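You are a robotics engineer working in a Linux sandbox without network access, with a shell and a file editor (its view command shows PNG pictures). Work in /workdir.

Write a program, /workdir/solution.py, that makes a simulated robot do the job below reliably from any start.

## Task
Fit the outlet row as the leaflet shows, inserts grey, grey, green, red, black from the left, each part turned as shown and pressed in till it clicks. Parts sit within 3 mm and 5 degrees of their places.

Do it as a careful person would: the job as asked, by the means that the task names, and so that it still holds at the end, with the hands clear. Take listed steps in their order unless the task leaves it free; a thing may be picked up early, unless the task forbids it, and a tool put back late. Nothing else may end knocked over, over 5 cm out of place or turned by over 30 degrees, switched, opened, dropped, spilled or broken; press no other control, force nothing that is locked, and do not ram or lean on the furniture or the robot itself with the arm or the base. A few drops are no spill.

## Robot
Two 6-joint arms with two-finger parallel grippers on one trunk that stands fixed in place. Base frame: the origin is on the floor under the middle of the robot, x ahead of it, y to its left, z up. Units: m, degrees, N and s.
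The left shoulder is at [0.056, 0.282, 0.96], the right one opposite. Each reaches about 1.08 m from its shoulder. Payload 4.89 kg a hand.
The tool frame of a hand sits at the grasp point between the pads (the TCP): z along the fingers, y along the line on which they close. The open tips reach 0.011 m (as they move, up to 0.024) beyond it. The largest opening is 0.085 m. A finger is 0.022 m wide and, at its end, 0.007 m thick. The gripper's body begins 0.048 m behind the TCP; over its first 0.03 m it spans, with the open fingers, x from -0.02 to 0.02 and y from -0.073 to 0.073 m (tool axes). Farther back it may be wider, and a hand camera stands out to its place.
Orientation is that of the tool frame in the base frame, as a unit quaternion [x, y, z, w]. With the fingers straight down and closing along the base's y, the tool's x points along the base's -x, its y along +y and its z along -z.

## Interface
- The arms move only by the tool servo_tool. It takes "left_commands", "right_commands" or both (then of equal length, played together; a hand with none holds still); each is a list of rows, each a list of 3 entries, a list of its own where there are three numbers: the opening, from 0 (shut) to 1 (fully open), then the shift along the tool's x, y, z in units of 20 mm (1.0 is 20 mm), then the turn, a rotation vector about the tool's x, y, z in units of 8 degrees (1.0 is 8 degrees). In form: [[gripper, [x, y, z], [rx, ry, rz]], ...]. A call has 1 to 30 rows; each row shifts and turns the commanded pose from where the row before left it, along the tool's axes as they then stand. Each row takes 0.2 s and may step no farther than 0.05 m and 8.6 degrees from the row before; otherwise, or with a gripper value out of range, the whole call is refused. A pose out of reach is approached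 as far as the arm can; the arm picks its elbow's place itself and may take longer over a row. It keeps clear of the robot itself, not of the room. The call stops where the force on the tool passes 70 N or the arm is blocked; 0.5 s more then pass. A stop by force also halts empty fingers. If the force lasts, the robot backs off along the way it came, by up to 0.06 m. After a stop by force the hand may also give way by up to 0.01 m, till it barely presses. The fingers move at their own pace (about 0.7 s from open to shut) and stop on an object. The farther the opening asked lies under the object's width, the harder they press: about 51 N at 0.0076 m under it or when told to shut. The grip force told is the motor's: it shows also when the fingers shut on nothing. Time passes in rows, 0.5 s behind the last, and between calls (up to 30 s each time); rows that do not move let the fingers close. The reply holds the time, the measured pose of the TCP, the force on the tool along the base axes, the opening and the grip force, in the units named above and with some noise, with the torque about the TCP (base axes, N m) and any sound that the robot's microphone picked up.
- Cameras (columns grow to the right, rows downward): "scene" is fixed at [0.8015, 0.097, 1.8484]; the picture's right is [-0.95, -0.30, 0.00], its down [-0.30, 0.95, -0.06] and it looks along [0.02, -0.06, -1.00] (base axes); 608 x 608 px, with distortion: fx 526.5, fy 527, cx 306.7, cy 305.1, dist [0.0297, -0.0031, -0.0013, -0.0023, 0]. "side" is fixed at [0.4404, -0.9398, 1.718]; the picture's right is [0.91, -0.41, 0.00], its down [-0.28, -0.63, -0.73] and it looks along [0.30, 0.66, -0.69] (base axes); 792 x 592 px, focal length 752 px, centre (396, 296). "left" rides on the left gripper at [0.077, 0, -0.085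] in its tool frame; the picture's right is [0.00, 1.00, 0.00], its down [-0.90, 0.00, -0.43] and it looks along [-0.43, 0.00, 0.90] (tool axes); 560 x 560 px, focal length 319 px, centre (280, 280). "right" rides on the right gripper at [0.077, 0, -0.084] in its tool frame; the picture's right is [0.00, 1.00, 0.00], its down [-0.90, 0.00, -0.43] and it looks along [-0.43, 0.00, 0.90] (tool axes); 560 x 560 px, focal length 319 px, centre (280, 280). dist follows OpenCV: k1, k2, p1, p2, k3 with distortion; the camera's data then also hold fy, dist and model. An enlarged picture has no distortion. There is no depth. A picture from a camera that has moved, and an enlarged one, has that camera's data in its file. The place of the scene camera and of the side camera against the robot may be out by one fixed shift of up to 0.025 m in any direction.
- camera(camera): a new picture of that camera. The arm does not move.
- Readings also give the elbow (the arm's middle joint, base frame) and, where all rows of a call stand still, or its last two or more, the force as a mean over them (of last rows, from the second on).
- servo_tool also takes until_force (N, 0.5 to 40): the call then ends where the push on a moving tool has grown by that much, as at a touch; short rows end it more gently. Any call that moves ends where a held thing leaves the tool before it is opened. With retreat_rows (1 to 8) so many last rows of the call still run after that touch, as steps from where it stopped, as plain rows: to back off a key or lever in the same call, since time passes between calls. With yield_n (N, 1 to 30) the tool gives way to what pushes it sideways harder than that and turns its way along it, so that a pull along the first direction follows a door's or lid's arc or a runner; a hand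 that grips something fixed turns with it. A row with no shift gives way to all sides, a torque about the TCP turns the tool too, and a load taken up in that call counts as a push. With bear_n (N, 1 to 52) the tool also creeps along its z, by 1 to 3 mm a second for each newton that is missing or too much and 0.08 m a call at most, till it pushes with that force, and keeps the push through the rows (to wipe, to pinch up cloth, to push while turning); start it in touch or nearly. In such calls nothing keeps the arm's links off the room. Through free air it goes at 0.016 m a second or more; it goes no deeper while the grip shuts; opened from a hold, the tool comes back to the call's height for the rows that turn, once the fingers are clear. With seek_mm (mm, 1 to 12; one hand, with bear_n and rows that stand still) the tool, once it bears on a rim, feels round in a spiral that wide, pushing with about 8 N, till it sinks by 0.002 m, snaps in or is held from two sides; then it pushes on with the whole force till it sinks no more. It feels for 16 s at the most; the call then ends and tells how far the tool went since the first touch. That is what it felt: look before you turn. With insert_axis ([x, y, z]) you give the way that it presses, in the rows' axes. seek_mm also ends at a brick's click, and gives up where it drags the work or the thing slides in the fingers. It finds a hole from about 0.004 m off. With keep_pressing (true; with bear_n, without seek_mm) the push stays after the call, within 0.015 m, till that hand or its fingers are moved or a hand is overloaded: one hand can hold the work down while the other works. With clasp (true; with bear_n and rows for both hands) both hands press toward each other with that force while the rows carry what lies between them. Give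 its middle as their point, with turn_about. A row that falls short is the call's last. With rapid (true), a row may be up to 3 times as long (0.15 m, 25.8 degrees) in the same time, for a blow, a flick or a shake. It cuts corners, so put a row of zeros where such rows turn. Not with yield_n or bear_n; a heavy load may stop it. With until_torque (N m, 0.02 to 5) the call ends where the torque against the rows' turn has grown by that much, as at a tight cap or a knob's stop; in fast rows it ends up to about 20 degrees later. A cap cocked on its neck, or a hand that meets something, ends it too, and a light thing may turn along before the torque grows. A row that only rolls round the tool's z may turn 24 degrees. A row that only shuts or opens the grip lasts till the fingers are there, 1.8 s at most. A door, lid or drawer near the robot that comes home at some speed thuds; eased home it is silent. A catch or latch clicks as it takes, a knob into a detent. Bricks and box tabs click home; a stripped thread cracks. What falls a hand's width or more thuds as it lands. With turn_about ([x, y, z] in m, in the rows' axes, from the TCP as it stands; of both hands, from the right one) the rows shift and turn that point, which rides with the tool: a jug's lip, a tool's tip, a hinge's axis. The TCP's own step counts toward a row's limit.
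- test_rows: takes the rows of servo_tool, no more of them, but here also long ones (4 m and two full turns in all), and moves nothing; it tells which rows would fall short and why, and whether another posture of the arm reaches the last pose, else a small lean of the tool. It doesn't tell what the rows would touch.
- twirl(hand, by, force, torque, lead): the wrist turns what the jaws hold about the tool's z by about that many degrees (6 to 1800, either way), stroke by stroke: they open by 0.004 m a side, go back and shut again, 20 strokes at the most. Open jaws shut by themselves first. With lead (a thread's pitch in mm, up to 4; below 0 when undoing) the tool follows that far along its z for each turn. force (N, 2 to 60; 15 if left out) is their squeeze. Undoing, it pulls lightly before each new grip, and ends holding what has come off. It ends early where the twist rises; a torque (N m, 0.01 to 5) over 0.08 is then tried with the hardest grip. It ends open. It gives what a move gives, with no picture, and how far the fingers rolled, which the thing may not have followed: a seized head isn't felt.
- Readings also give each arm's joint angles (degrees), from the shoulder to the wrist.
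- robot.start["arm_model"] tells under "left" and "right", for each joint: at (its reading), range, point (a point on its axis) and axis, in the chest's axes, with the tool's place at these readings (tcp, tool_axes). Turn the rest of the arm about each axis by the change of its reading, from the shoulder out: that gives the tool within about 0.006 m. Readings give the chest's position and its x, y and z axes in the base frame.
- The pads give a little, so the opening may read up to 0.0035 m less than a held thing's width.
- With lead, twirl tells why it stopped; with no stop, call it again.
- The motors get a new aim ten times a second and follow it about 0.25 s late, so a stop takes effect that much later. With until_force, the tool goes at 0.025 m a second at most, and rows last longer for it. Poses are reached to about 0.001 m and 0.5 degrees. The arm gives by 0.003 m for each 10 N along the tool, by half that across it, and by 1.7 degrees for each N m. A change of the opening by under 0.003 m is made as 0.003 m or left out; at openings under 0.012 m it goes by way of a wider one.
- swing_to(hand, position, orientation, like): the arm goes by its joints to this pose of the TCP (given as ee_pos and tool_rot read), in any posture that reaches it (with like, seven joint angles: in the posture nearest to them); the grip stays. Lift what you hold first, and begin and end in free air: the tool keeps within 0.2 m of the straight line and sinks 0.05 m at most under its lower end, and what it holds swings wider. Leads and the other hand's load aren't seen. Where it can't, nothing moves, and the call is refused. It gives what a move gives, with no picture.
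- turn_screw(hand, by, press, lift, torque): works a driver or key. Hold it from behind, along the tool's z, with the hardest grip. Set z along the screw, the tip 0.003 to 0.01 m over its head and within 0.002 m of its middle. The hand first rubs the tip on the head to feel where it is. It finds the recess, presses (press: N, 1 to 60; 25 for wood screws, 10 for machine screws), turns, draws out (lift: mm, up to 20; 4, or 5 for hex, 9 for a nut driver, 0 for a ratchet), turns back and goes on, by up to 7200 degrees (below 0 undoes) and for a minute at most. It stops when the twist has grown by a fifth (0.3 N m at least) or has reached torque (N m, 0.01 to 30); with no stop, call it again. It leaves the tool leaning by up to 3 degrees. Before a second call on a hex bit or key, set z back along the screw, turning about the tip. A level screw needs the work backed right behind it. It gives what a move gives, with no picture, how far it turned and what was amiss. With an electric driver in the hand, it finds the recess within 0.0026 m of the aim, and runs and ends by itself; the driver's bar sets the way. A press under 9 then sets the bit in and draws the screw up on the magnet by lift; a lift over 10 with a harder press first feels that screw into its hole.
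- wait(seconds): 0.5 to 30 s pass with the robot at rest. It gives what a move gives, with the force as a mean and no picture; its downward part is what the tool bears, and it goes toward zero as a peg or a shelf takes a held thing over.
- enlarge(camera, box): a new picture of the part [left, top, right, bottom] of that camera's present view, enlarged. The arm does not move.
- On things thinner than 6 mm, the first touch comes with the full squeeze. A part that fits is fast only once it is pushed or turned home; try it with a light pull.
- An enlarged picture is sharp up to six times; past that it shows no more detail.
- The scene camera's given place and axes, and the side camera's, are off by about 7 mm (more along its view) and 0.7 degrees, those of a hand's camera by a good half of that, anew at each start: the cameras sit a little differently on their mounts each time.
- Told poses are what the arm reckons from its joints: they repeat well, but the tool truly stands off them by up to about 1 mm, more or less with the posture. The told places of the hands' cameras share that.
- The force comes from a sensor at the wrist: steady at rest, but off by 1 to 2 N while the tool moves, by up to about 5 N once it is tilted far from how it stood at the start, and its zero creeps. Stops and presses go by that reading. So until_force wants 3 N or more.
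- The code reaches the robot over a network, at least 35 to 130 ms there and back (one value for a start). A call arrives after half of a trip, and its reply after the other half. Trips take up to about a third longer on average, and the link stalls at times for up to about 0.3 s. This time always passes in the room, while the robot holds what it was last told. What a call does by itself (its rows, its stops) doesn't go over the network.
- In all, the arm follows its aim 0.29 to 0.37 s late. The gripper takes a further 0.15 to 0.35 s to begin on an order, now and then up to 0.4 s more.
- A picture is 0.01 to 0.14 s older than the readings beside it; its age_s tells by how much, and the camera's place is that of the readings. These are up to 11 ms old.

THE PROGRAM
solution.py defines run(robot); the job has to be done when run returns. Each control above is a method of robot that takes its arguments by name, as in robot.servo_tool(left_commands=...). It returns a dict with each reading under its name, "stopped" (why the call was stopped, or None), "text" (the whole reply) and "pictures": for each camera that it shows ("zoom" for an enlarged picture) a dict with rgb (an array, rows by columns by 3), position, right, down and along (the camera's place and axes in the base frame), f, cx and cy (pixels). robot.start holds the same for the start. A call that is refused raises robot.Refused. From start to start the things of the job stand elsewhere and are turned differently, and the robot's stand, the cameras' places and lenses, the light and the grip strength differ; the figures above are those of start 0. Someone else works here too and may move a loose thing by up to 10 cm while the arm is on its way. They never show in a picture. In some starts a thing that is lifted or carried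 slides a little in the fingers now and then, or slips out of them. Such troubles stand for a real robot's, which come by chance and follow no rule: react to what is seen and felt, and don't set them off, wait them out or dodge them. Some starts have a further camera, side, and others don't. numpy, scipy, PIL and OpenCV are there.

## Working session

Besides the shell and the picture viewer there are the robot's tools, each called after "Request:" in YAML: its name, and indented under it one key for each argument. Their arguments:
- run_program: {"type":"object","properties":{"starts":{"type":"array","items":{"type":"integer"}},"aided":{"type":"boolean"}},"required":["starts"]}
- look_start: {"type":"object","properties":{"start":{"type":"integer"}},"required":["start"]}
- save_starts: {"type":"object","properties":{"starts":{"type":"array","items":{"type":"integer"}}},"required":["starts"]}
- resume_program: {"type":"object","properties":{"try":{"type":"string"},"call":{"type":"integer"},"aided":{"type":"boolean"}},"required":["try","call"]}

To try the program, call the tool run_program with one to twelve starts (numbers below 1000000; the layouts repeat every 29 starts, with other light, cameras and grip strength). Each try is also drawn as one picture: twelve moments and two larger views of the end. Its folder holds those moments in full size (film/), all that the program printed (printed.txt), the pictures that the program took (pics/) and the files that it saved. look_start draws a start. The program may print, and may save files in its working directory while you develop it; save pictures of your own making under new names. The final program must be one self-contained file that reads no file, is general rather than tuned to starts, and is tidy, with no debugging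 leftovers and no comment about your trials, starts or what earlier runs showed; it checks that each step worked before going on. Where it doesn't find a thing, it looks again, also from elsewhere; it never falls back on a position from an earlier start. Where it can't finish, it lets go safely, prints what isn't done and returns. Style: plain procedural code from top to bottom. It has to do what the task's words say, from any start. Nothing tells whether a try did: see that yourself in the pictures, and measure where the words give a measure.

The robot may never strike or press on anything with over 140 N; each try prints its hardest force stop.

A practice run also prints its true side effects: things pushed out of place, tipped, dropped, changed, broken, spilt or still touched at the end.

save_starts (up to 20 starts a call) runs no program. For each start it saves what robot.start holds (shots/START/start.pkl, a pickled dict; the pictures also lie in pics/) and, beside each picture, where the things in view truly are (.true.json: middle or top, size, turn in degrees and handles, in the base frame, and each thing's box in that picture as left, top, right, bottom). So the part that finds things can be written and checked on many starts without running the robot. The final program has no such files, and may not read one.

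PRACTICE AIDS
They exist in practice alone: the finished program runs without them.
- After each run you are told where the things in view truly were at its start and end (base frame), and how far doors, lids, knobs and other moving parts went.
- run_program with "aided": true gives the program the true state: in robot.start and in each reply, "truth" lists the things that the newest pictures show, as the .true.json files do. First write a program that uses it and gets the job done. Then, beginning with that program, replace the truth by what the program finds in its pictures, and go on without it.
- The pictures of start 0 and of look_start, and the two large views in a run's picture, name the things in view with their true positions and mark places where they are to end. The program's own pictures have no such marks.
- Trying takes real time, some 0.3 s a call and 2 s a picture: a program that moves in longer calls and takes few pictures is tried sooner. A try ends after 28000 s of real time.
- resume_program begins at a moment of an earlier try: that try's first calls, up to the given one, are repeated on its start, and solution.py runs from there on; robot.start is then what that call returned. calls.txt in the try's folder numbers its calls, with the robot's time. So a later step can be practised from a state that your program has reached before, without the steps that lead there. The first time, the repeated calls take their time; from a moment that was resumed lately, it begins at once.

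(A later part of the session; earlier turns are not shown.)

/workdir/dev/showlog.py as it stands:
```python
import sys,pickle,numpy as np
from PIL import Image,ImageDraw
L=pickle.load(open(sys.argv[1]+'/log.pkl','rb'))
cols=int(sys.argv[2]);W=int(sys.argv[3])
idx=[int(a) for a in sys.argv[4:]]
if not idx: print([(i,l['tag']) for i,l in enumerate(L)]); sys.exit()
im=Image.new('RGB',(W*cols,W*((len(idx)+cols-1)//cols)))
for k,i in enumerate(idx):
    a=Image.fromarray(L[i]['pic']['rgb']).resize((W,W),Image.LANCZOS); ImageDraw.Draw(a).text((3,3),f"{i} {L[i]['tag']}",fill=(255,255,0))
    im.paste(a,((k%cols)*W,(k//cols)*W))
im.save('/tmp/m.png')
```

Request:
resume_program:
  try: "016_start1"
  call: 342

```text
start 1: the program ran to its end; ended at 574 s after 62 calls; force stops 0; side effects: none; picture: runs/021_start1/film.png
truly, at the start (base frame, m): flush box middle [0.925, 0.272, 0.762], turned -86.0 degrees; flush box middle [0.678, 0.101, 0.762], turned -95.0 degrees; flush box middle [0.701, 0.003, 0.762], turned -97.0 degrees; flush box middle [0.688, -0.114, 0.762], turned -96.0 degrees; flush box middle [0.948, -0.258, 0.762], turned -70.0 degrees; power insert middle [0.723, 0.255, 0.758], turned -27.0 degrees; power insert middle [0.863, 0.371, 0.758], turned -98.0 degrees; charger insert middle [0.825, 0.28, 0.758], turned -94.0 degrees; aerial insert middle [0.966, 0.4, 0.761], turned 27.0 degrees; data insert middle [0.707, 0.422, 0.758], turned -87.0 degrees; network jack middle [0.671, -0.185, 0.748], turned -104.0 degrees; network jack middle [0.732, -0.22, 0.748], turned -108.0 degrees; five-way frame middle [0.939, -0.009, 0.746], turned -88.0 degrees; power cover middle [0.696, -0.416, 0.747], turned -83.0 degrees; power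 cover middle [0.82, -0.248, 0.747], turned -14.0 degrees; charger cover middle [0.722, -0.282, 0.747], turned -87.0 degrees
truly, at the end (base frame, m): flush box middle [0.82, 0.142, 0.772], turned -90.0 degrees; flush box middle [0.82, 0.071, 0.772], turned -90.0 degrees; flush box middle [0.82, 0.0, 0.772], turned -90.0 degrees; flush box middle [0.82, -0.071, 0.772], turned -90.0 degrees; flush box middle [0.82, -0.142, 0.772], turned -90.0 degrees; power insert middle [0.82, 0.142, 0.786], turned -91.0 degrees; power insert middle [0.82, 0.071, 0.786], turned -91.0 degrees; charger insert middle [0.82, 0.0, 0.786], turned -92.0 degrees; aerial insert middle [0.82, -0.071, 0.789], turned -90.0 degrees; data insert middle [0.82, -0.142, 0.786], turned -90.0 degrees; network jack middle [0.82, -0.132, 0.807], turned -90.0 degrees; network jack middle [0.82, -0.153, 0.807], turned -91.0 degrees; five-way frame middle [0.939, -0.009, 0.746], turned -88.0 degrees; power cover middle [0.696, -0.416, 0.747], turned -83.0 degrees; power cover middle [0.82, -0.248, 0.747], turned -14.0 degrees; charger cover middle [0.722, -0.282, 0.747], turned -87.0 degrees
```

```bash
cd /workdir && grep -E "left|press|SNAP" runs/021_start1/dbg.txt | cut -c1-200; wc -l runs/021_start1/calls.txt
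```

```text
left 6.255057069513214
left 4.255057069513214
  press right 0 [4.0 3.4 0.2] after 0.3 click
left 6.4648863015193
left 6.164886301519346
  press right 0 [6.1 4.6 0.2] after 0.3 click
404 runs/021_start1/calls.txt
```

```bash
cd /workdir && python dev/showlog.py runs/016_start1 3 560 | tr -d "'\"" | cut -c1-700; python dev/showlog.py runs/016_start1 3 560 13 14 15 16 17 41
```

```text
[(0, (jack, None)), (1, (jack, None)), (2, (jack, None)), (3, (jack, None)), (4, (jack, None)), (5, (jack, None)), (6, (jack, None)), (7, (jack, None)), (8, (jack, None)), (9, (jack, None)), (10, (jack, None)), (11, (jack, None)), (12, (frame, None)), (13, (frame, None)), (14, (frame, None)), (15, (frame, None)), (16, (frame, None)), (17, (frame, None)), (18, (cover, grey)), (19, (cover, grey)), (20, (cover, grey)), (21, (cover, grey)), (22, (cover, grey)), (23, (cover, grey)), (24, (cover, grey)), (25, (cover, grey)), (26, (cover, grey)), (27, (cover, grey)), (28, (cover, grey)), (29, (cover, grey)), (30, (cover, green)), (31, (cover, green)), (32, (cover, green)), (33, (cover, green)), (34
```

View /tmp/m.png

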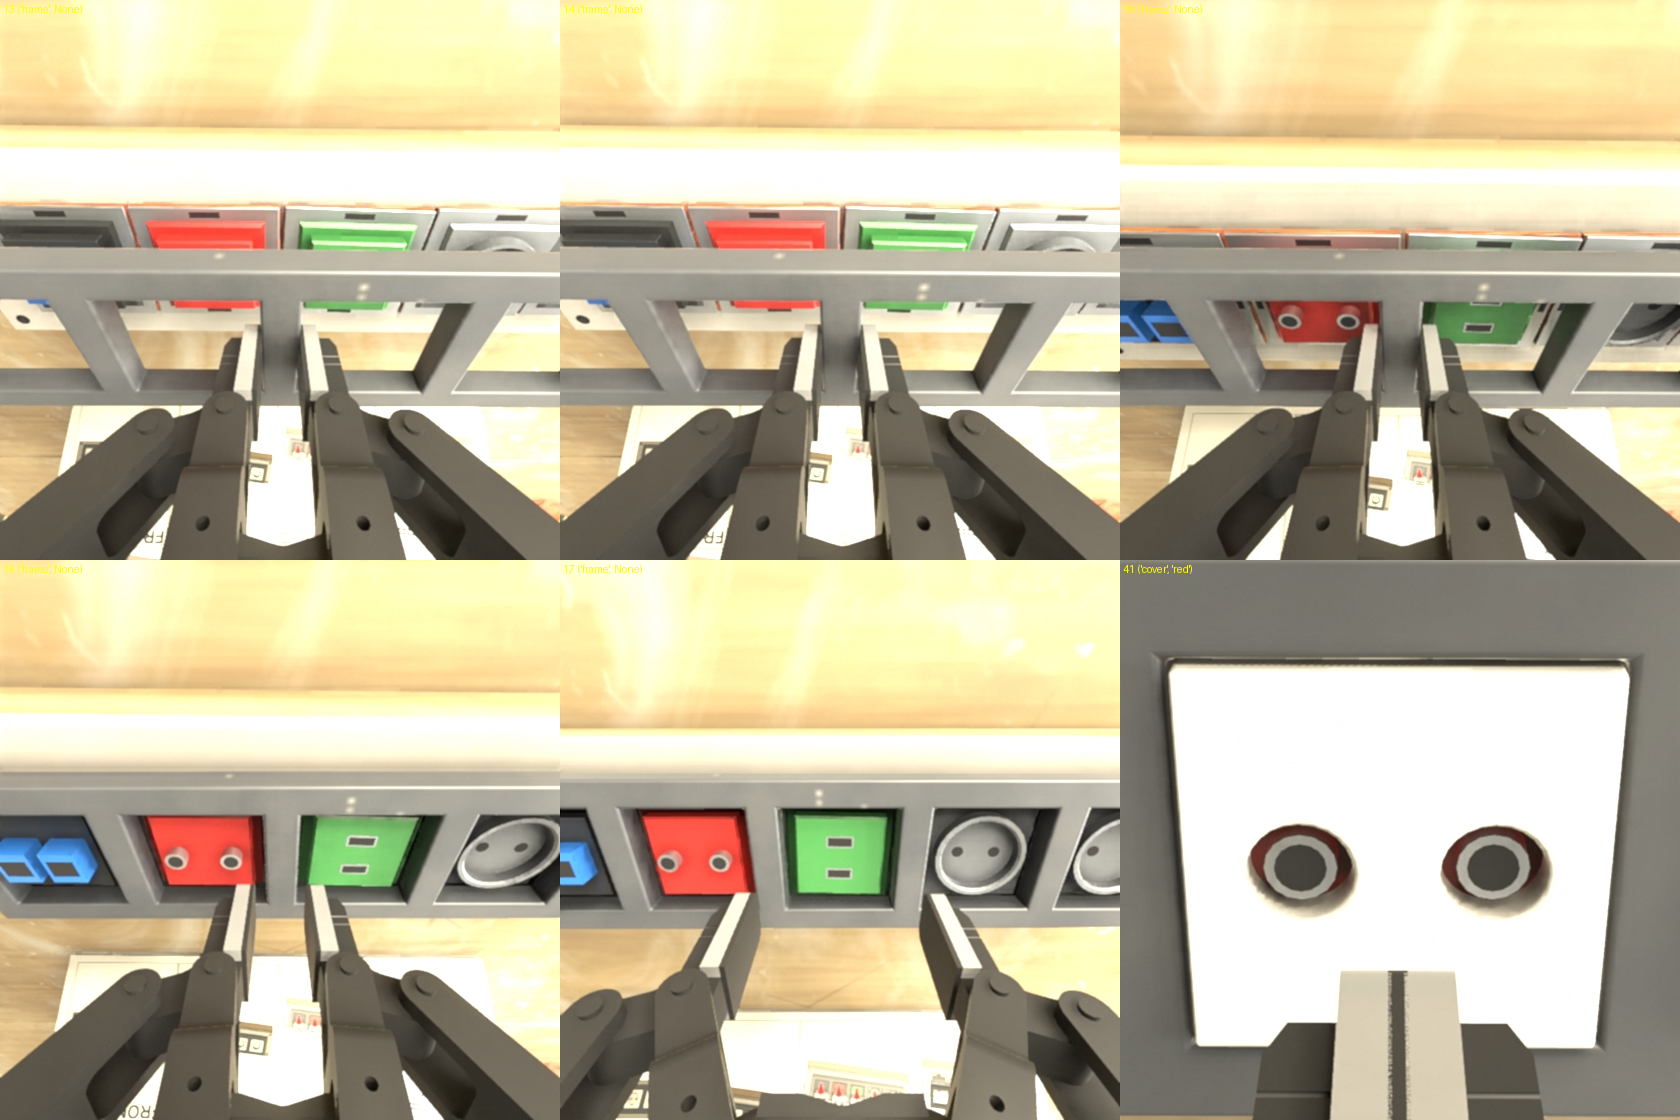

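```bash
cd /workdir && wc -l src/*.py dev/*.py && cat build.sh && cat src/a_model.py
```

```text
  160 src/a_model.py
  136 src/b_motion.py
  161 src/c_vision.py
  183 src/d_find.py
  270 src/e_handle.py
   52 dev/ba.py
   41 dev/ba2.py
   28 dev/e1.py
   23 dev/e10.py
   43 dev/e2.py
   21 dev/e3.py
   16 dev/e4.py
   14 dev/e5.py
   39 dev/e6.py
   32 dev/e7.py
   20 dev/e8.py
   31 dev/e9.py
   36 dev/geo.py
   57 dev/hooks.py
   20 dev/kin.py
   11 dev/last.py
   47 dev/lib0.py
   40 dev/off.py
   11 dev/showlog.py
 1492 total
#!/bin/bash
# build.sh dev/eN.py [snapfile]
cd /workdir
cat src/*.py dev/hooks.py > solution.py
if [ -n "$2" ]; then python - "$2" >> solution.py <<'P'
import sys,base64,zlib,re
print("STATE=(%s,%r)"%(re.search(r'snap(\d+)',sys.argv[1]).group(1),base64.b64encode(zlib.compress(open(sys.argv[1],'rb').read())).decode()))
P
else echo "STATE=None" >> solution.py; fi
cat $1 >> solution.py
python -m pyflakes solution.py 2>/dev/null | grep -v -E "redefinition|imported but" ; python -c "import ast;ast.parse(open('solution.py').read())"
"""Fit the outlet row as the leaflet shows: boxes, inserts, jacks, frame, covers.

Lengths are in mm and angles in degrees; poses are 4 x 4 matrices in the base frame.
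A part's origin is the middle of its underside and its x runs along the finished row.
"""
import itertools

import cv2
import numpy as np
from numpy.linalg import inv, norm
from scipy.optimize import least_squares
from scipy.spatial.transform import Rotation


# ---------------------------------------------------------------- poses

def shift(x=0.0, y=0.0, z=0.0):
    pose = np.eye(4)
    pose[:3, 3] = x, y, z
    return pose


def twist(move, rotation):
    pose = shift(*move)
    pose[:3, :3] = Rotation.from_rotvec(rotation, degrees=True).as_matrix()
    return pose


def turn(x=0.0, y=0.0, z=0.0):
    return twist((0, 0, 0), (x, y, z))


def placed(pose, points):
    return np.asarray(points, float) @ pose[:3, :3].T + pose[:3, 3]


def offset(start, end):
    """Shift and rotation vector from one pose to another, in the first one's axes."""
    step = inv(start) @ end
    return step[:3, 3], Rotation.from_matrix(step[:3, :3]).as_rotvec(degrees=True)


def heading(pose):
    return np.degrees(np.arctan2(pose[1, 0], pose[0, 0]))


def apart(a, b):
    return norm(a[:2, 3] - b[:2, 3])


def block(xs, ys, zs):
    return np.array(list(itertools.product(xs, ys, zs)), float)


# ---------------------------------------------------------------- the parts
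# An edge sample is x, y, z, the outward normal's x and y, a tone and a wall. The tone is 1 where
# the outside is the brighter, -1 where it is the darker and 0 where it may be either. A wall is
# the height of the face below the edge (below 0 in a hole): where it shows, its foot is the outline.

def rectangle(width, depth, z, tone, x=0.0, y=0.0):
    samples = []
    for nx, ny in ((1, 0), (0, 1), (-1, 0), (0, -1)):
        side = depth if nx else width
        for s in np.linspace(-0.42, 0.42, int(np.clip(side / 4, 3, 40))) * side:
            samples.append([x + nx * width / 2 - ny * s, y + ny * depth / 2 + nx * s, z, nx, ny, tone, 0])
    return np.array(samples)


def circle(diameter, z, tone, x=0.0, y=0.0):
    angles = np.linspace(0, 2 * np.pi, 12 if diameter < 20 else 24, endpoint=False)
    return np.array([[x + np.cos(a) * diameter / 2, y + np.sin(a) * diameter / 2, z,
                      np.cos(a), np.sin(a), tone, 0] for a in angles])


def both(shape, *size, x=0.0, y=0.0):
    return np.vstack([shape(*size, x, y), shape(*size, -x, -y)])


def moved(edges, x=0.0, z=0.0):
    return edges + [x, 0, z, 0, 0, 0, 0]


def walled(edges, wall):
    return edges + [0, 0, 0, 0, 0, 0, wall]


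SLOT_X = [-142.0, -71.0, 0.0, 71.0, 142.0]
POCKET_X = [-10.5, 10.5]
ROW = ["grey", "grey", "green", "red", "black"]
PANEL_TOP = 51.7

BOARD = np.vstack([rectangle(409.8, 110.1, PANEL_TOP, -1),
                   both(circle, 7.5, PANEL_TOP, 1, x=195, y=45),
                   both(circle, 7.5, PANEL_TOP, 1, x=195, y=-45)])
OPENING = rectangle(63.9, 63.9, PANEL_TOP, 1)

SIZE = {"panel": (410, 110, PANEL_TOP), "box": (69.3, 69.3, 44), "insert": (69, 69, 36.6),
        "jack": (15, 17, 16.2), "frame": (367, 83, 12.4), "cover": (55, 55, 13.3)}
OUTLINE = {
    "panel": np.vstack([BOARD] + [moved(OPENING, x) for x in SLOT_X]),
    "box": np.vstack([rectangle(69.3, 69.3, 44, 0), rectangle(56.6, 56.6, 44, 0)]),
    "insert": np.vstack([rectangle(68.9, 68.9, 27.7, 0), rectangle(55.5, 55.5, 27.7, 1),
                         both(rectangle, 14, 3, 27.7, 1, y=31), both(rectangle, 3, 14, 27.7, 1, x=31)]),
    "jack": np.vstack([rectangle(15, 17, 16.2, 0), rectangle(11.7, 9.1, 16.2, 1)]),
    "frame": np.vstack([rectangle(366.6, 82.3, 12.4, 0)] + [rectangle(56.2, 56.2, 12.4, 0, x) for x in SLOT_X]),
    "cover": walled(rectangle(54.8, 54.8, 13.3, -1), 13.3)}
# What tells the inserts, and the covers that go on them, apart and shows how they are turned.
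MARKS = {
    "insert": {"grey": both(circle, 6, 30.3, 1, x=9.5),
               "green": both(rectangle, 11.6, 4.4, 37, 1, y=9),
               "red": both(circle, 6.7, 41.8, 1, x=12.5),
               "black": both(rectangle, 15.4, 17.4, 36.4, 0, x=10.5)},
    "cover": {"grey": np.vstack([both(circle, 5.9, 2.2, 1, x=9.5), walled(circle(36, 13.3, 1), -5.5)]),
              "green": walled(both(rectangle, 14.8, 7.9, 13.3, 1, y=9), -1.7),
              "red": walled(both(circle, 14, 13.3, 1, x=12.5), -5.5),
              "black": walled(both(rectangle, 17, 19, 13.3, 1, x=10.5), -5.5)}}


def edges_of(part):
    kind = part["kind"]
    return np.vstack([OUTLINE[kind], MARKS[kind][part["colour"]]]) if kind in MARKS else OUTLINE[kind]


def corners_of(part):
    width, depth, height = SIZE[part["kind"]]
    return placed(part["pose"], block((-width / 2, width / 2), (-depth / 2, depth / 2), (0, height)))


# ---------------------------------------------------------------- the hands

SIDE = {"left": 1, "right": -1}
OTHER = {"left": "right", "right": "left"}
DOWN = turn(y=180)
FULL_OPENING = 85.0
LENS = np.array([77.0, 0.0, -85.0])
LENS_AXIS = np.array([-0.43, 0.0, 0.903])


def tip(opening):
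    """How far the fingertips reach beyond the TCP."""
    return np.interp(opening, (0, 22, 45, 55, 69, 80, 85), (24.3, 24.4, 22.3, 20.5, 17.2, 13.3, 11.0))


def hand_blocks(opening):
    """Convex pieces of the fingers and the palm, as corner points in the tool frame."""
    inner, end = opening / 2, tip(opening)
    pieces = [block((-20, 20), (-38, 38), (-80, -53))]
    for side in (1, -1):
        knuckle = block((-14, 14), (side * (inner + 3), side * (inner + 31)), (end - 58, end - 46))
        pieces += [block((-11, 11), (side * inner, side * (inner + 8)), (end - 38, end)),
                   np.vstack([knuckle, block((-11, 11), (side * inner, side * (inner + 10)), (end - 32,))]),
                   np.vstack([knuckle, block((-20, 20), (side * 10, side * 68), (-80,))])]
    return pieces



def hand_points(opening):
    """Points all over the hand, its camera included, in the tool frame."""
    pieces = hand_blocks(opening) + [block((62, 92), (-20, 20), (-105, -78)), block((-65, 40), (-38, 38), (-110, -80))]
    return np.vstack([np.linspace(a, b, 9) for piece in pieces for a, b in itertools.combinations(piece, 2)])
```

```bash
cd /workdir && cat src/b_motion.py src/c_vision.py
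```

```text
# ---------------------------------------------------------------- moving

class Trouble(Exception):
    """A step did not go as it should."""


cell = {}


def begin(robot):
    cell.clear()
    cell.update(robot=robot, start=robot.start, reply=robot.start, jaws={}, mount={}, lens={}, panel={}, held={},
                loose=[], fitted=[], clicks=0)
    for hand in SIDE:
        cell["jaws"][hand] = FULL_OPENING
        cell["mount"][hand] = np.eye(4)
        cell["lens"][hand] = inv(tool(hand)) @ told_lens(robot.start["pictures"][hand])


def tool(hand):
    pose = shift(*np.multiply(cell["reply"][hand + "_ee_pos"], 1000))
    pose[:3, :3] = Rotation.from_quat(cell["reply"][hand + "_tool_rot"]).as_matrix()
    return pose


def opening(hand):
    return cell["reply"][hand + "_grip_width"] * 1000


def joints_for(hand, pose, angles=None):
    """Joint angles that reach the pose with the elbow still bent, or None."""
    model = cell["start"]["arm_model"][hand]
    chest = shift(*np.multiply(cell["start"]["chest position"], 1000))
    axes, points = np.array(model["axis"]), np.array(model["point"]) * 1000
    home = shift(*np.multiply(model["tcp"], 1000))
    home[:3, :3] = np.transpose(model["tool_axes"])
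    low, high = np.transpose(model["range"])
    angles = np.array(model["at"] if angles is None else angles, float)
    for _ in range(25):
        link, lines, pivots = chest, [], []
        turns = Rotation.from_rotvec(axes * (angles - model["at"])[:, None], degrees=True).as_matrix()
        for axis, point, rotation in zip(axes, points, turns):
            lines.append(link[:3, :3] @ axis)
            pivots.append(placed(link, point))
            joint = shift(*(point - rotation @ point))
            joint[:3, :3] = rotation
            link = link @ joint
        now = link @ home
        spin = Rotation.from_matrix(pose[:3, :3] @ now[:3, :3].T).as_rotvec()
        error = np.r_[pose[:3, 3] - now[:3, 3], 300 * spin]
        if norm(error) < 0.5:
            return angles if angles[3] > 14 and abs(angles[6]) < high[6] - 5 else None
        slope = np.hstack([np.cross(lines, now[:3, 3] - np.array(pivots)), 300 * np.array(lines)]).T
        step = np.degrees(slope.T @ np.linalg.solve(slope @ slope.T + 10 * np.eye(6), error))
        angles = np.clip(angles + step * min(1, 25 / np.abs(step).max()), low, high)
    return None


def reachable(hand, *poses):
    return all(joints_for(hand, pose) is not None for pose in poses)


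def servo(hand, poses, **options):
    """Play one row for each pose. Tells whether a force that was asked for ended the call."""
    rows = []
    for last, pose in zip([tool(hand)] + poses, poses):
        move, rotation = offset(last, pose)
        rows.append([cell["jaws"][hand] / FULL_OPENING, (move / 20).tolist(), (rotation / 8).tolist()])
    reply = cell["reply"] = cell["robot"].servo_tool(**{hand + "_commands": rows}, **options)
    cell["clicks"] += any(row.startswith("heard") and ("snap" in row or "click" in row) for row in reply["text"].split("\n"))
    touched = "as was asked" in (reply["stopped"] or "")
    if reply["stopped"] and not touched and "bear_n" not in options and "left the tool" not in reply["stopped"]:
        raise Trouble(reply["stopped"])
    return touched


def line(start, end, step=40.0):
    """Evenly spaced poses after start up to end; the wrist turns through the base's heading."""
    swing = heading(end @ DOWN) - heading(start @ DOWN)
    lean = Rotation.from_matrix((turn(z=swing) @ start)[:3, :3].T @ end[:3, :3]).as_rotvec(degrees=True)
    way = end[:3, 3] - start[:3, 3]
    count = max(1, int(np.ceil(max(norm(way) / step, (abs(swing) + norm(lean)) / 8))))
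    poses = []
    for share in np.arange(1, count + 1) / count:
        pose = turn(z=swing * share) @ start @ turn(*lean * share)
        pose[:3, 3] = start[:3, 3] + way * share
        poses.append(pose)
    return poses


def go(hand, *stations, jaws=None, step=40.0):
    """Move through free air by way of the stations and come to rest at the last."""
    if jaws is not None:
        cell["jaws"][hand] = float(np.clip(jaws, 0, FULL_OPENING))
    poses = [tool(hand)]
    for station in stations:
        poses += line(poses[-1], station, step)
    poses = poses[1:] + [poses[-1]]
    for first in range(0, len(poses), 30):
        servo(hand, poses[first:first + 30])


def set_jaws(hand, jaws):
    cell["jaws"][hand] = float(np.clip(jaws, 0, FULL_OPENING))
    servo(hand, [tool(hand)] * 3)


def line_up(hand, goal, within=0.35):
    """Go to a pose nearby and take out the error that the arm leaves over."""
    go(hand, goal, step=25)
    for _ in range(5):
        move, rotation = offset(tool(hand), goal)
        miss = goal[:3, :3] @ move
        if norm(miss[:2]) < within and abs(miss[2]) < 1.5 and norm(rotation) < 0.5:
            break
        go(hand, tool(hand) @ twist(move * (0.7 if norm(move) < 1 else 1), rotation * (norm(rotation) >= 0.5)))
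    note("line", _, vec(tool(hand)[:3, 3] - goal[:3, 3]), vec(offset(goal, tool(hand))[1]))


def sink(hand, depth, force=4.0, step=2.0):
    """Move straight down by the depth, or till the force is met; tells whether it was."""
    return servo(hand, line(tool(hand), shift(z=-depth) @ tool(hand), max(step, depth / 29)), until_force=force)


def rise(hand, height, jaws=None):
    """Go straight up, also out of a push that the arm has given way to."""
    goal = tool(hand)[2, 3] + height
    for _ in range(3):
        if goal - tool(hand)[2, 3] > 3:
            go(hand, shift(z=goal - tool(hand)[2, 3]) @ tool(hand), jaws=jaws, step=25)


def park_pose(hand):
    return shift(520, SIDE[hand] * 430, 1000) @ DOWN


# ---------------------------------------------------------------- seeing

def told_lens(picture):
    pose = shift(*np.multiply(picture["position"], 1000))
    axes = np.transpose([picture["right"], picture["down"], picture["along"]])
    pose[:3, :3] = Rotation.from_matrix(axes).as_matrix()
    return pose


def view_of(picture, hand):
    told = told_lens(picture)
    view = dict(told=told, pose=told @ cell["mount"][hand], f=picture["f"],
                centre=np.array([picture["cx"], picture["cy"]]) - 0.5,
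                image=cv2.GaussianBlur(picture["rgb"].astype(np.float32), (0, 0), 0.8),
                hidden=np.zeros(picture["rgb"].shape[:2], np.uint8))
    for piece in hand_blocks(opening(hand)):
        hide(view, placed(tool(hand), piece))
    return view


def look(hand):
    return view_of(cell["robot"].camera(camera=hand)["pictures"][hand], hand)


def look_closely(hand, points):
    """An enlarged picture that holds the points."""
    first = cell["start"]["pictures"][hand]
    wide = dict(pose=tool(hand) @ cell["lens"][hand] @ cell["mount"][hand],
                f=first["f"], centre=np.array([first["cx"], first["cy"]]))
    pixels, size = project(wide, points)[0], first["rgb"].shape[0]
    half = np.clip(np.ptp(pixels, axis=0).max() / 2 + 12, size / 12, size / 2)
    middle = np.clip((pixels.min(0) + pixels.max(0)) / 2, half, size - half)
    box = [int(round(v)) for v in np.r_[middle - half, middle + half]]
    return view_of(cell["robot"].enlarge(camera=hand, box=box)["pictures"]["zoom"], hand)


def project(view, points):
    local = placed(inv(view["pose"]), points)
    depth = np.maximum(local[..., 2], 1.0)
    return local[..., :2] / depth[..., None] * view["f"] + view["centre"], depth


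def hide(view, corners):
    """Mark what a convex body covers in the picture."""
    hull = cv2.convexHull(np.clip(project(view, corners)[0], -20000, 20000).astype(np.int32))
    cv2.fillConvexPoly(view["hidden"], hull, 1)
    cv2.polylines(view["hidden"], [hull], True, 1, 7)


def sample(image, pixels, border=0):
    pixels = np.atleast_3d(pixels.astype(np.float32)) if pixels.ndim > 2 else pixels.astype(np.float32)[None]
    return cv2.remap(image, pixels, None, cv2.INTER_LINEAR, borderValue=border)


def in_sight(view, points):
    return sample(view["hidden"], project(view, points)[0], 1)[0] == 0


def trace(view, edges, pose, reach):
    """Look for each edge sample within the reach. Gives the samples' places, for each the normal
    of the plane through the lens and the edge found, and which were in sight and which found."""
    points = placed(pose, edges[:, :3])
    outward = edges[:, 3:5] @ pose[:3, :2].T
    facing = ((view["pose"][:3, 3] - points) * outward).sum(1) * edges[:, 6] > 0
    points = points - np.outer(facing * np.abs(edges[:, 6]), pose[:3, 2])
    pixels, depth = project(view, points)
    along = project(view, points + 0.1 * np.cross(pose[:3, 2], outward))[0] - pixels
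    along /= norm(along, axis=1)[:, None] + 1e-9
    across = along[:, ::-1] * [1, -1]
    across *= np.sign(((project(view, points + 0.1 * outward)[0] - pixels) * across).sum(1))[:, None]
    span = max(2, int(round(reach * view["f"] / np.median(depth))))
    steps = np.arange(-span - 2, span + 3)
    strip = pixels[:, None] + across[:, None] * steps[:, None]
    profile = sum(sample(view["image"], strip + side * along[:, None]) for side in (-1.5, 0, 1.5)) / 3
    change = (profile[:, 2:] - profile[:, :-2]) / 2
    strength = np.where(edges[:, 5:6] * change.sum(2) < 0, 0, norm(change, axis=2))
    middle, before, after = strength[:, 1:-1], strength[:, :-2], strength[:, 2:]
    peaks = np.where((middle >= before) & (middle >= after), middle, 0)
    best = np.arange(len(edges)), (peaks * np.exp(-(steps[2:-2] / span) ** 2)).argmax(1)
    bend = np.minimum(before[best] + after[best] - 2 * middle[best], -1e-6)
    found_at = pixels + across * (steps[2:-2][best[1]] + (before[best] - after[best]) / (2 * bend))[:, None]
    rays = np.c_[(found_at - view["centre"]) / view["f"], np.ones(len(edges))]
    planes = np.cross(rays, np.c_[along, np.zeros(len(edges))]) @ view["pose"][:3, :3].T
    planes /= norm(planes, axis=1)[:, None] + 1e-9
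    seen = ~sample(view["hidden"], strip, 1).any(1)
    return points, planes, seen, seen & (peaks[best] > 2.5 + 0.012 * profile.mean((1, 2)))


def grain(view, pose):
    """The distance from an edge that still counts as lying on it."""
    return 0.25 + 0.6 * norm(pose[:3, 3] - view["pose"][:3, 3]) / view["f"]


def support(view, edges, pose, slack=1.0):
    """The share of the edge samples in sight that the picture bears out, in the worse of the two directions."""
    near = slack * grain(view, pose)
    points, planes, seen, found = trace(view, edges, pose, 1.5 * near)
    on_edge = found & (np.abs(((points - view["pose"][:3, 3]) * planes).sum(1)) < near)
    lengthwise = np.abs(edges[:, 3]) < np.abs(edges[:, 4])
    return min(on_edge[group].sum() / max(seen[group].sum(), 0.4 * min(group.sum(), 60))
               for group in (lengthwise, ~lengthwise))


# How far a fit may leave its first guess: in x, y, z, and turning about them.
LYING = (10, 10, 0.05, 0.01, 0.01, 10)
LEVEL = (10, 10, 10, 0.01, 0.01, 10)
FREE = (10, 10, 10, 5, 5, 10)


def fit(view, edges, guess, freedom, reach=3.0):
    """The pose near the guess at which the edges lie on those in the picture."""
    pose, lens = guess, view["pose"][:3, 3]
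    near = grain(view, guess)
    stiffness = 1 / np.square(freedom)
    for span in np.geomspace(max(reach, near), near, 6):
        points, planes, _, found = trace(view, edges, pose, span)
        points, planes = points[found], planes[found]
        gaps = ((points - lens) * planes).sum(1)
        slope = np.c_[planes, np.radians(np.cross(points - pose[:3, 3], planes))]
        slope = np.c_[slope[:, :3] @ pose[:3, :3], slope[:, 3:] @ pose[:3, :3]]
        drift, step = np.r_[offset(guess, pose)], np.zeros(6)
        for scale in span * np.array([1, 0.5, 0.25, 0.2, 0.2]):
            weight = 1 / (scale ** 2 + (gaps + slope @ step) ** 2)
            step = -np.linalg.solve(slope.T @ (slope * weight[:, None]) + np.diag(stiffness),
                                    slope.T @ (weight * gaps) + stiffness * drift)
        pose = pose @ twist(step[:3], step[3:])
    return pose


def propose(view, edges, floor, middle, span, yaws, count, grid=1.5):
    """Likely poses of a flat outline that lies on the floor height within the span round the middle."""
    steps = np.arange(-span, span + grid, grid)
    xs, ys = np.meshgrid(middle[0] + steps, middle[1] + steps)
    pixels = project(view, np.dstack([xs, ys, np.full_like(xs, floor + edges[0, 2])]))[0]
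    blur = 0.4 * grid * view["f"] / (view["pose"][2, 3] - floor)
    flat = np.log(sample(cv2.GaussianBlur(view["image"], (0, 0), blur), pixels) + 25)
    dx, dy = cv2.Sobel(flat, -1, 1, 0, scale=1 / 8), cv2.Sobel(flat, -1, 0, 1, scale=1 / 8)
    field = np.dstack([(dx * dx - dy * dy).sum(2), 2 * (dx * dy).sum(2)])
    field /= norm(field, axis=2, keepdims=True) + 0.003
    field[cv2.dilate(sample(view["hidden"], pixels, 1), np.ones((3, 3))) > 0] = 0
    field = cv2.split(cv2.GaussianBlur(field, (0, 0), 0.7))
    radius = int(norm(edges[:, :2], axis=1).max() / grid) + 2
    scores = []
    for yaw in yaws:
        cells = np.round(placed(turn(z=yaw), edges[:, :3])[:, 1::-1] / grid).astype(int) + radius
        doubled = 2 * (np.arctan2(edges[:, 4], edges[:, 3]) + np.radians(yaw))
        score = 0
        for layer, weights in zip(field, (np.cos(doubled), np.sin(doubled))):
            kernel = np.zeros((2 * radius + 1,) * 2, np.float32)
            np.add.at(kernel, tuple(cells.T), weights / len(edges))
            score = score + cv2.filter2D(layer, -1, kernel, borderType=cv2.BORDER_CONSTANT)
        scores.append(score)
    best, which = np.max(scores, 0), np.argmax(scores, 0)
    poses = []
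    for _ in range(count):
        row, column = np.unravel_index(best.argmax(), best.shape)
        poses.append((best[row, column], shift(xs[row, column], ys[row, column], floor) @ turn(z=yaws[which[row, column]])))
        cv2.circle(best, (int(column), int(row)), max(3, min(radius // 2, 20)), -1, -1)
    return poses
```

```bash
cd /workdir && cat src/d_find.py
```

```text
# ---------------------------------------------------------------- finding the panel

def lens_on(point, distance, yaw, lean):
    """The tool pose from which the hand's camera looks at the point."""
    return shift(*point) @ turn(z=yaw) @ turn(y=-lean) @ DOWN @ shift(*-(LENS + LENS_AXIS * distance))


def solve_mount(sightings, floor=None):
    """How the camera sits on its hand, and where the level panel is, from several looks at it."""
    probes = block((-120, 120), (-55, 55), (PANEL_TOP,))
    first = sightings[0][1]

    def unpack(x):
        x_y = first[:2, 3] + x[6:8]
        height = first[2, 3] + x[8] if floor is None else floor
        return twist(x[:3], x[3:6]), shift(*x_y, height) @ turn(z=heading(first) + x[9])

    def misfit(x):
        mount, panel = unpack(x)
        gaps = [placed(view["told"] @ mount @ inv(view["pose"]) @ seen, probes) - placed(panel, probes)
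                for view, seen in sightings]
        return np.r_[np.ravel(gaps), x[:3] * 0.1, x[3:6]]

    answer = least_squares(misfit, np.zeros(10), loss="soft_l1", f_scale=0.5)
    return *unpack(answer.x), np.sqrt(np.mean(answer.fun[:-6] ** 2))


def spot_panel(hand):
    """A first idea of the panel's pose, from high above the bench."""
    for x, y in ((740, 90), (700, 30), (780, 140)):
        go(hand, shift(x, SIDE[hand] * y, 1000) @ DOWN)
        view = look(hand)
        guesses = [propose(view, OUTLINE["panel"], floor, (x + 80, 0), 330, np.arange(-110, -69, 2), 1, 3)[0]
                   for floor in range(700, 781, 20)]
        panel = fit(view, OUTLINE["panel"], max(guesses, key=lambda guess: guess[0])[1], LEVEL, 8)
        if support(view, OUTLINE["panel"], panel) > 0.45:
            return panel
    raise Trouble("the panel was not found")


def measure_panel(hand):
    """Calibrate the hand's camera on the panel, and feel how high the panel's end is."""
    panel, side = spot_panel(hand), -SIDE[hand]
    sightings = []
    for yaw, lean in ((70, 10), (0, 25), (-70, 10), (0, 0), (35, 15), (-35, 15)):
        pose = lens_on(placed(panel, (side * 100, 0, PANEL_TOP)), 250, yaw, lean)
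        if len(sightings) == 4 or not reachable(hand, pose):
            continue
        go(hand, pose)
        view = look_closely(hand, placed(panel, block((side * -20, side * 205), (-55, 55), (PANEL_TOP,))))
        seen = propose(view, OUTLINE["panel"], panel[2, 3], panel[:3, 3], 240, [heading(panel)], 1)[0][1]
        seen = fit(view, OUTLINE["panel"], fit(view, OUTLINE["panel"], seen, LEVEL, 6), FREE, 1.5)
        if support(view, OUTLINE["panel"], seen) > 0.45 and apart(seen, panel) < 20:
            sightings.append((view, seen))
    if len(sightings) < 3:
        raise Trouble("the panel could not be measured")
    panel = solve_mount(sightings)[1]
    above = shift(*placed(panel, (side * 190, 0, PANEL_TOP + tip(0) + 10))) @ DOWN
    go(hand, shift(z=30) @ above, above, jaws=0)
    if not sink(hand, 20, step=1):
        raise Trouble("the panel is not where it was seen")
    floor = tool(hand)[2, 3] - tip(0) - PANEL_TOP
    rise(hand, 50, jaws=FULL_OPENING)
    cell["mount"][hand], cell["panel"][hand], _ = solve_mount(sightings, floor)


# ---------------------------------------------------------------- finding the parts

TOP = {"box": np.vstack([rectangle(63, 63, 44, 0), rectangle(40, 40, 44, 0)]),
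       "insert": rectangle(24, 36, 36.6, 0), "jack": both(rectangle, 8, 0.5, 16.2, 0, y=6.5),
       "frame": both(rectangle, 340, 1, 12.4, 0, y=34.5), "cover": rectangle(47, 47, 13.3, 0)}
HUES = {"box": ["orange"], "insert": ["red", "green", "dark"], "jack": ["blue"], "frame": ["dark"], "cover": ["white"]}
YAWS = {"box": np.arange(0, 90, 5), "insert": np.arange(0, 90, 5), "jack": np.arange(0, 180, 10),
        "frame": np.arange(-120, -59, 2), "cover": np.arange(0, 90, 5)}


def colour_at(view, points):
    seen = points[in_sight(view, points)]
    return np.median(sample(view["image"], project(view, seen)[0])[0], axis=0) + 8 if len(seen) else np.full(3, np.nan)


def hue_of(view, kind, pose, bench):
    """The colour of a part's top, judged against that of the bench."""
    red, green, blue = np.log(colour_at(view, placed(pose, TOP[kind][:, :3])) / bench)
    if red - green > 0.4 and blue - green > -0.05:
        return "red"
    if red - blue > 0.3:
        return "orange"
    if blue - red > 0.65 and blue - green > 0.35:
        return "blue"
    if green - red > 0.45:
        return "green"
    if blue - red > 0.1:
        return "white" if green > 0.1 else "dark"
    return None


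def gap_to(part, points):
    """How far the points are from the block that holds the part; below 0 inside it."""
    size = np.array(SIZE[part["kind"]])
    beyond = np.abs(placed(inv(part["pose"]), points) - (0, 0, size[2] / 2)) - size / 2
    return norm(np.maximum(beyond, 0), axis=-1) + np.minimum(beyond.max(-1), 0)


def overlap(a, b):
    return any(gap_to(one, placed(other["pose"], OUTLINE[other["kind"]][:, :3] * (0.8, 0.8, 0.3))).min() < 0
               for one, other in ((a, b), (b, a)))


def as_in_leaflet(pose, hand):
    """Of the two headings at which a part looks the same, the one that needs less turning, clockwise by choice."""
    relative = heading(inv(cell["panel"][hand]) @ pose)
    return pose if -40.5 <= relative < 139.5 else pose @ turn(z=180)


def inspect(hand, kind, guess, colours=None, freedom=LYING):
    """Look closely at what may be a part: gives its colour and exact pose, or None."""
    view = look_closely(hand, corners_of({"kind": kind, "pose": guess}))
    shade(view, hand, guess)
    choices = []
    for quarter in (0,) if kind in ("box", "frame") else (0, 90):
        rough = fit(view, OUTLINE[kind], guess @ turn(z=quarter), freedom, 4)
        for colour in colours or MARKS.get(kind, [None]):
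            part = {"kind": kind, "colour": colour}
            pose = fit(view, edges_of(part), rough, freedom, 1)
            scores = [support(view, OUTLINE[kind], pose, 1.3)]
            scores += [support(view, MARKS[kind][colour], pose, 1.3)] if kind in MARKS else []
            choices.append((scores, {**part, "pose": as_in_leaflet(pose, hand)}))
    scores, part = max(choices, key=lambda choice: sum(choice[0]))
    note("inspect", hand, kind, part["colour"], fmt(part["pose"]), np.round(scores, 2), np.round(sorted(sum(c[0]) for c in choices)[::-1][1:2], 2))
    return part if min(scores) > 0.5 else None


def shade(view, hand, pose):
    """Mark what the panel hides of a part that lies on the bench."""
    panel = cell["panel"][hand]
    if pose[2, 3] < panel[2, 3] + 5:
        spans = [(-205, -174), (174, 205)] + [(x + 32, x + 39) for x in SLOT_X[:-1]]
        for xs in spans:
            hide(view, placed(panel, block(xs, (-55, 55), (39, PANEL_TOP))))
        for side in (1, -1):
            hide(view, placed(panel, block((-205, 205), (side * 32, side * 55), (39, PANEL_TOP))))


def remember(part):
    cell["loose"] = [other for other in cell["loose"] if not overlap(part, other)] + [part]


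def still_there(view, part):
    edges = OUTLINE[part["kind"]]
    return support(view, edges, fit(view, edges, part["pose"], LYING, 2.5), 1.3)


def scan(hand):
    """Add the parts that the hand's camera sees from where it is to the map of loose parts."""
    view, panel = look(hand), cell["panel"][hand]
    bench = colour_at(view, placed(panel, block(range(-450, 451, 10), range(-160, 171, 10), (0,))))
    shade(view, hand, panel)
    for kind in SIZE:
        if kind not in [step[0] for step in cell["to do"]]:
            continue
        middle = view["pose"][:3, 3] + view["pose"][:3, 2] * 200
        for score, pose in propose(view, OUTLINE[kind], panel[2, 3], middle, 280, YAWS[kind], 1 if kind == "frame" else 10):
            if score < 0.25 or placed(inv(panel), pose[:3, 3])[1] > 260:
                continue
            pose = fit(view, OUTLINE[kind], pose, LYING, 10 if kind == "cover" else 3)
            hue, score = hue_of(view, kind, pose, bench), support(view, OUTLINE[kind], pose, 1.3)
            if hue not in HUES[kind] or score < (0.7 if kind == "frame" else 0.4):
                continue
            if any(still_there(view, part) > score - 0.1 for part in cell["loose"] if overlap(part, {"kind": kind, "pose": pose})):
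                continue
            colours = {"red": ["red"], "green": ["green"], "dark": ["grey", "black"]}[hue] if kind == "insert" else None
            part = inspect(hand, kind, pose, colours)
            if part:
                remember(part)


def survey(hand, spots):
    for x, y, z in spots:
        go(hand, shift(x, SIDE[hand] * y, z) @ DOWN, jaws=FULL_OPENING)
        scan(hand)
```

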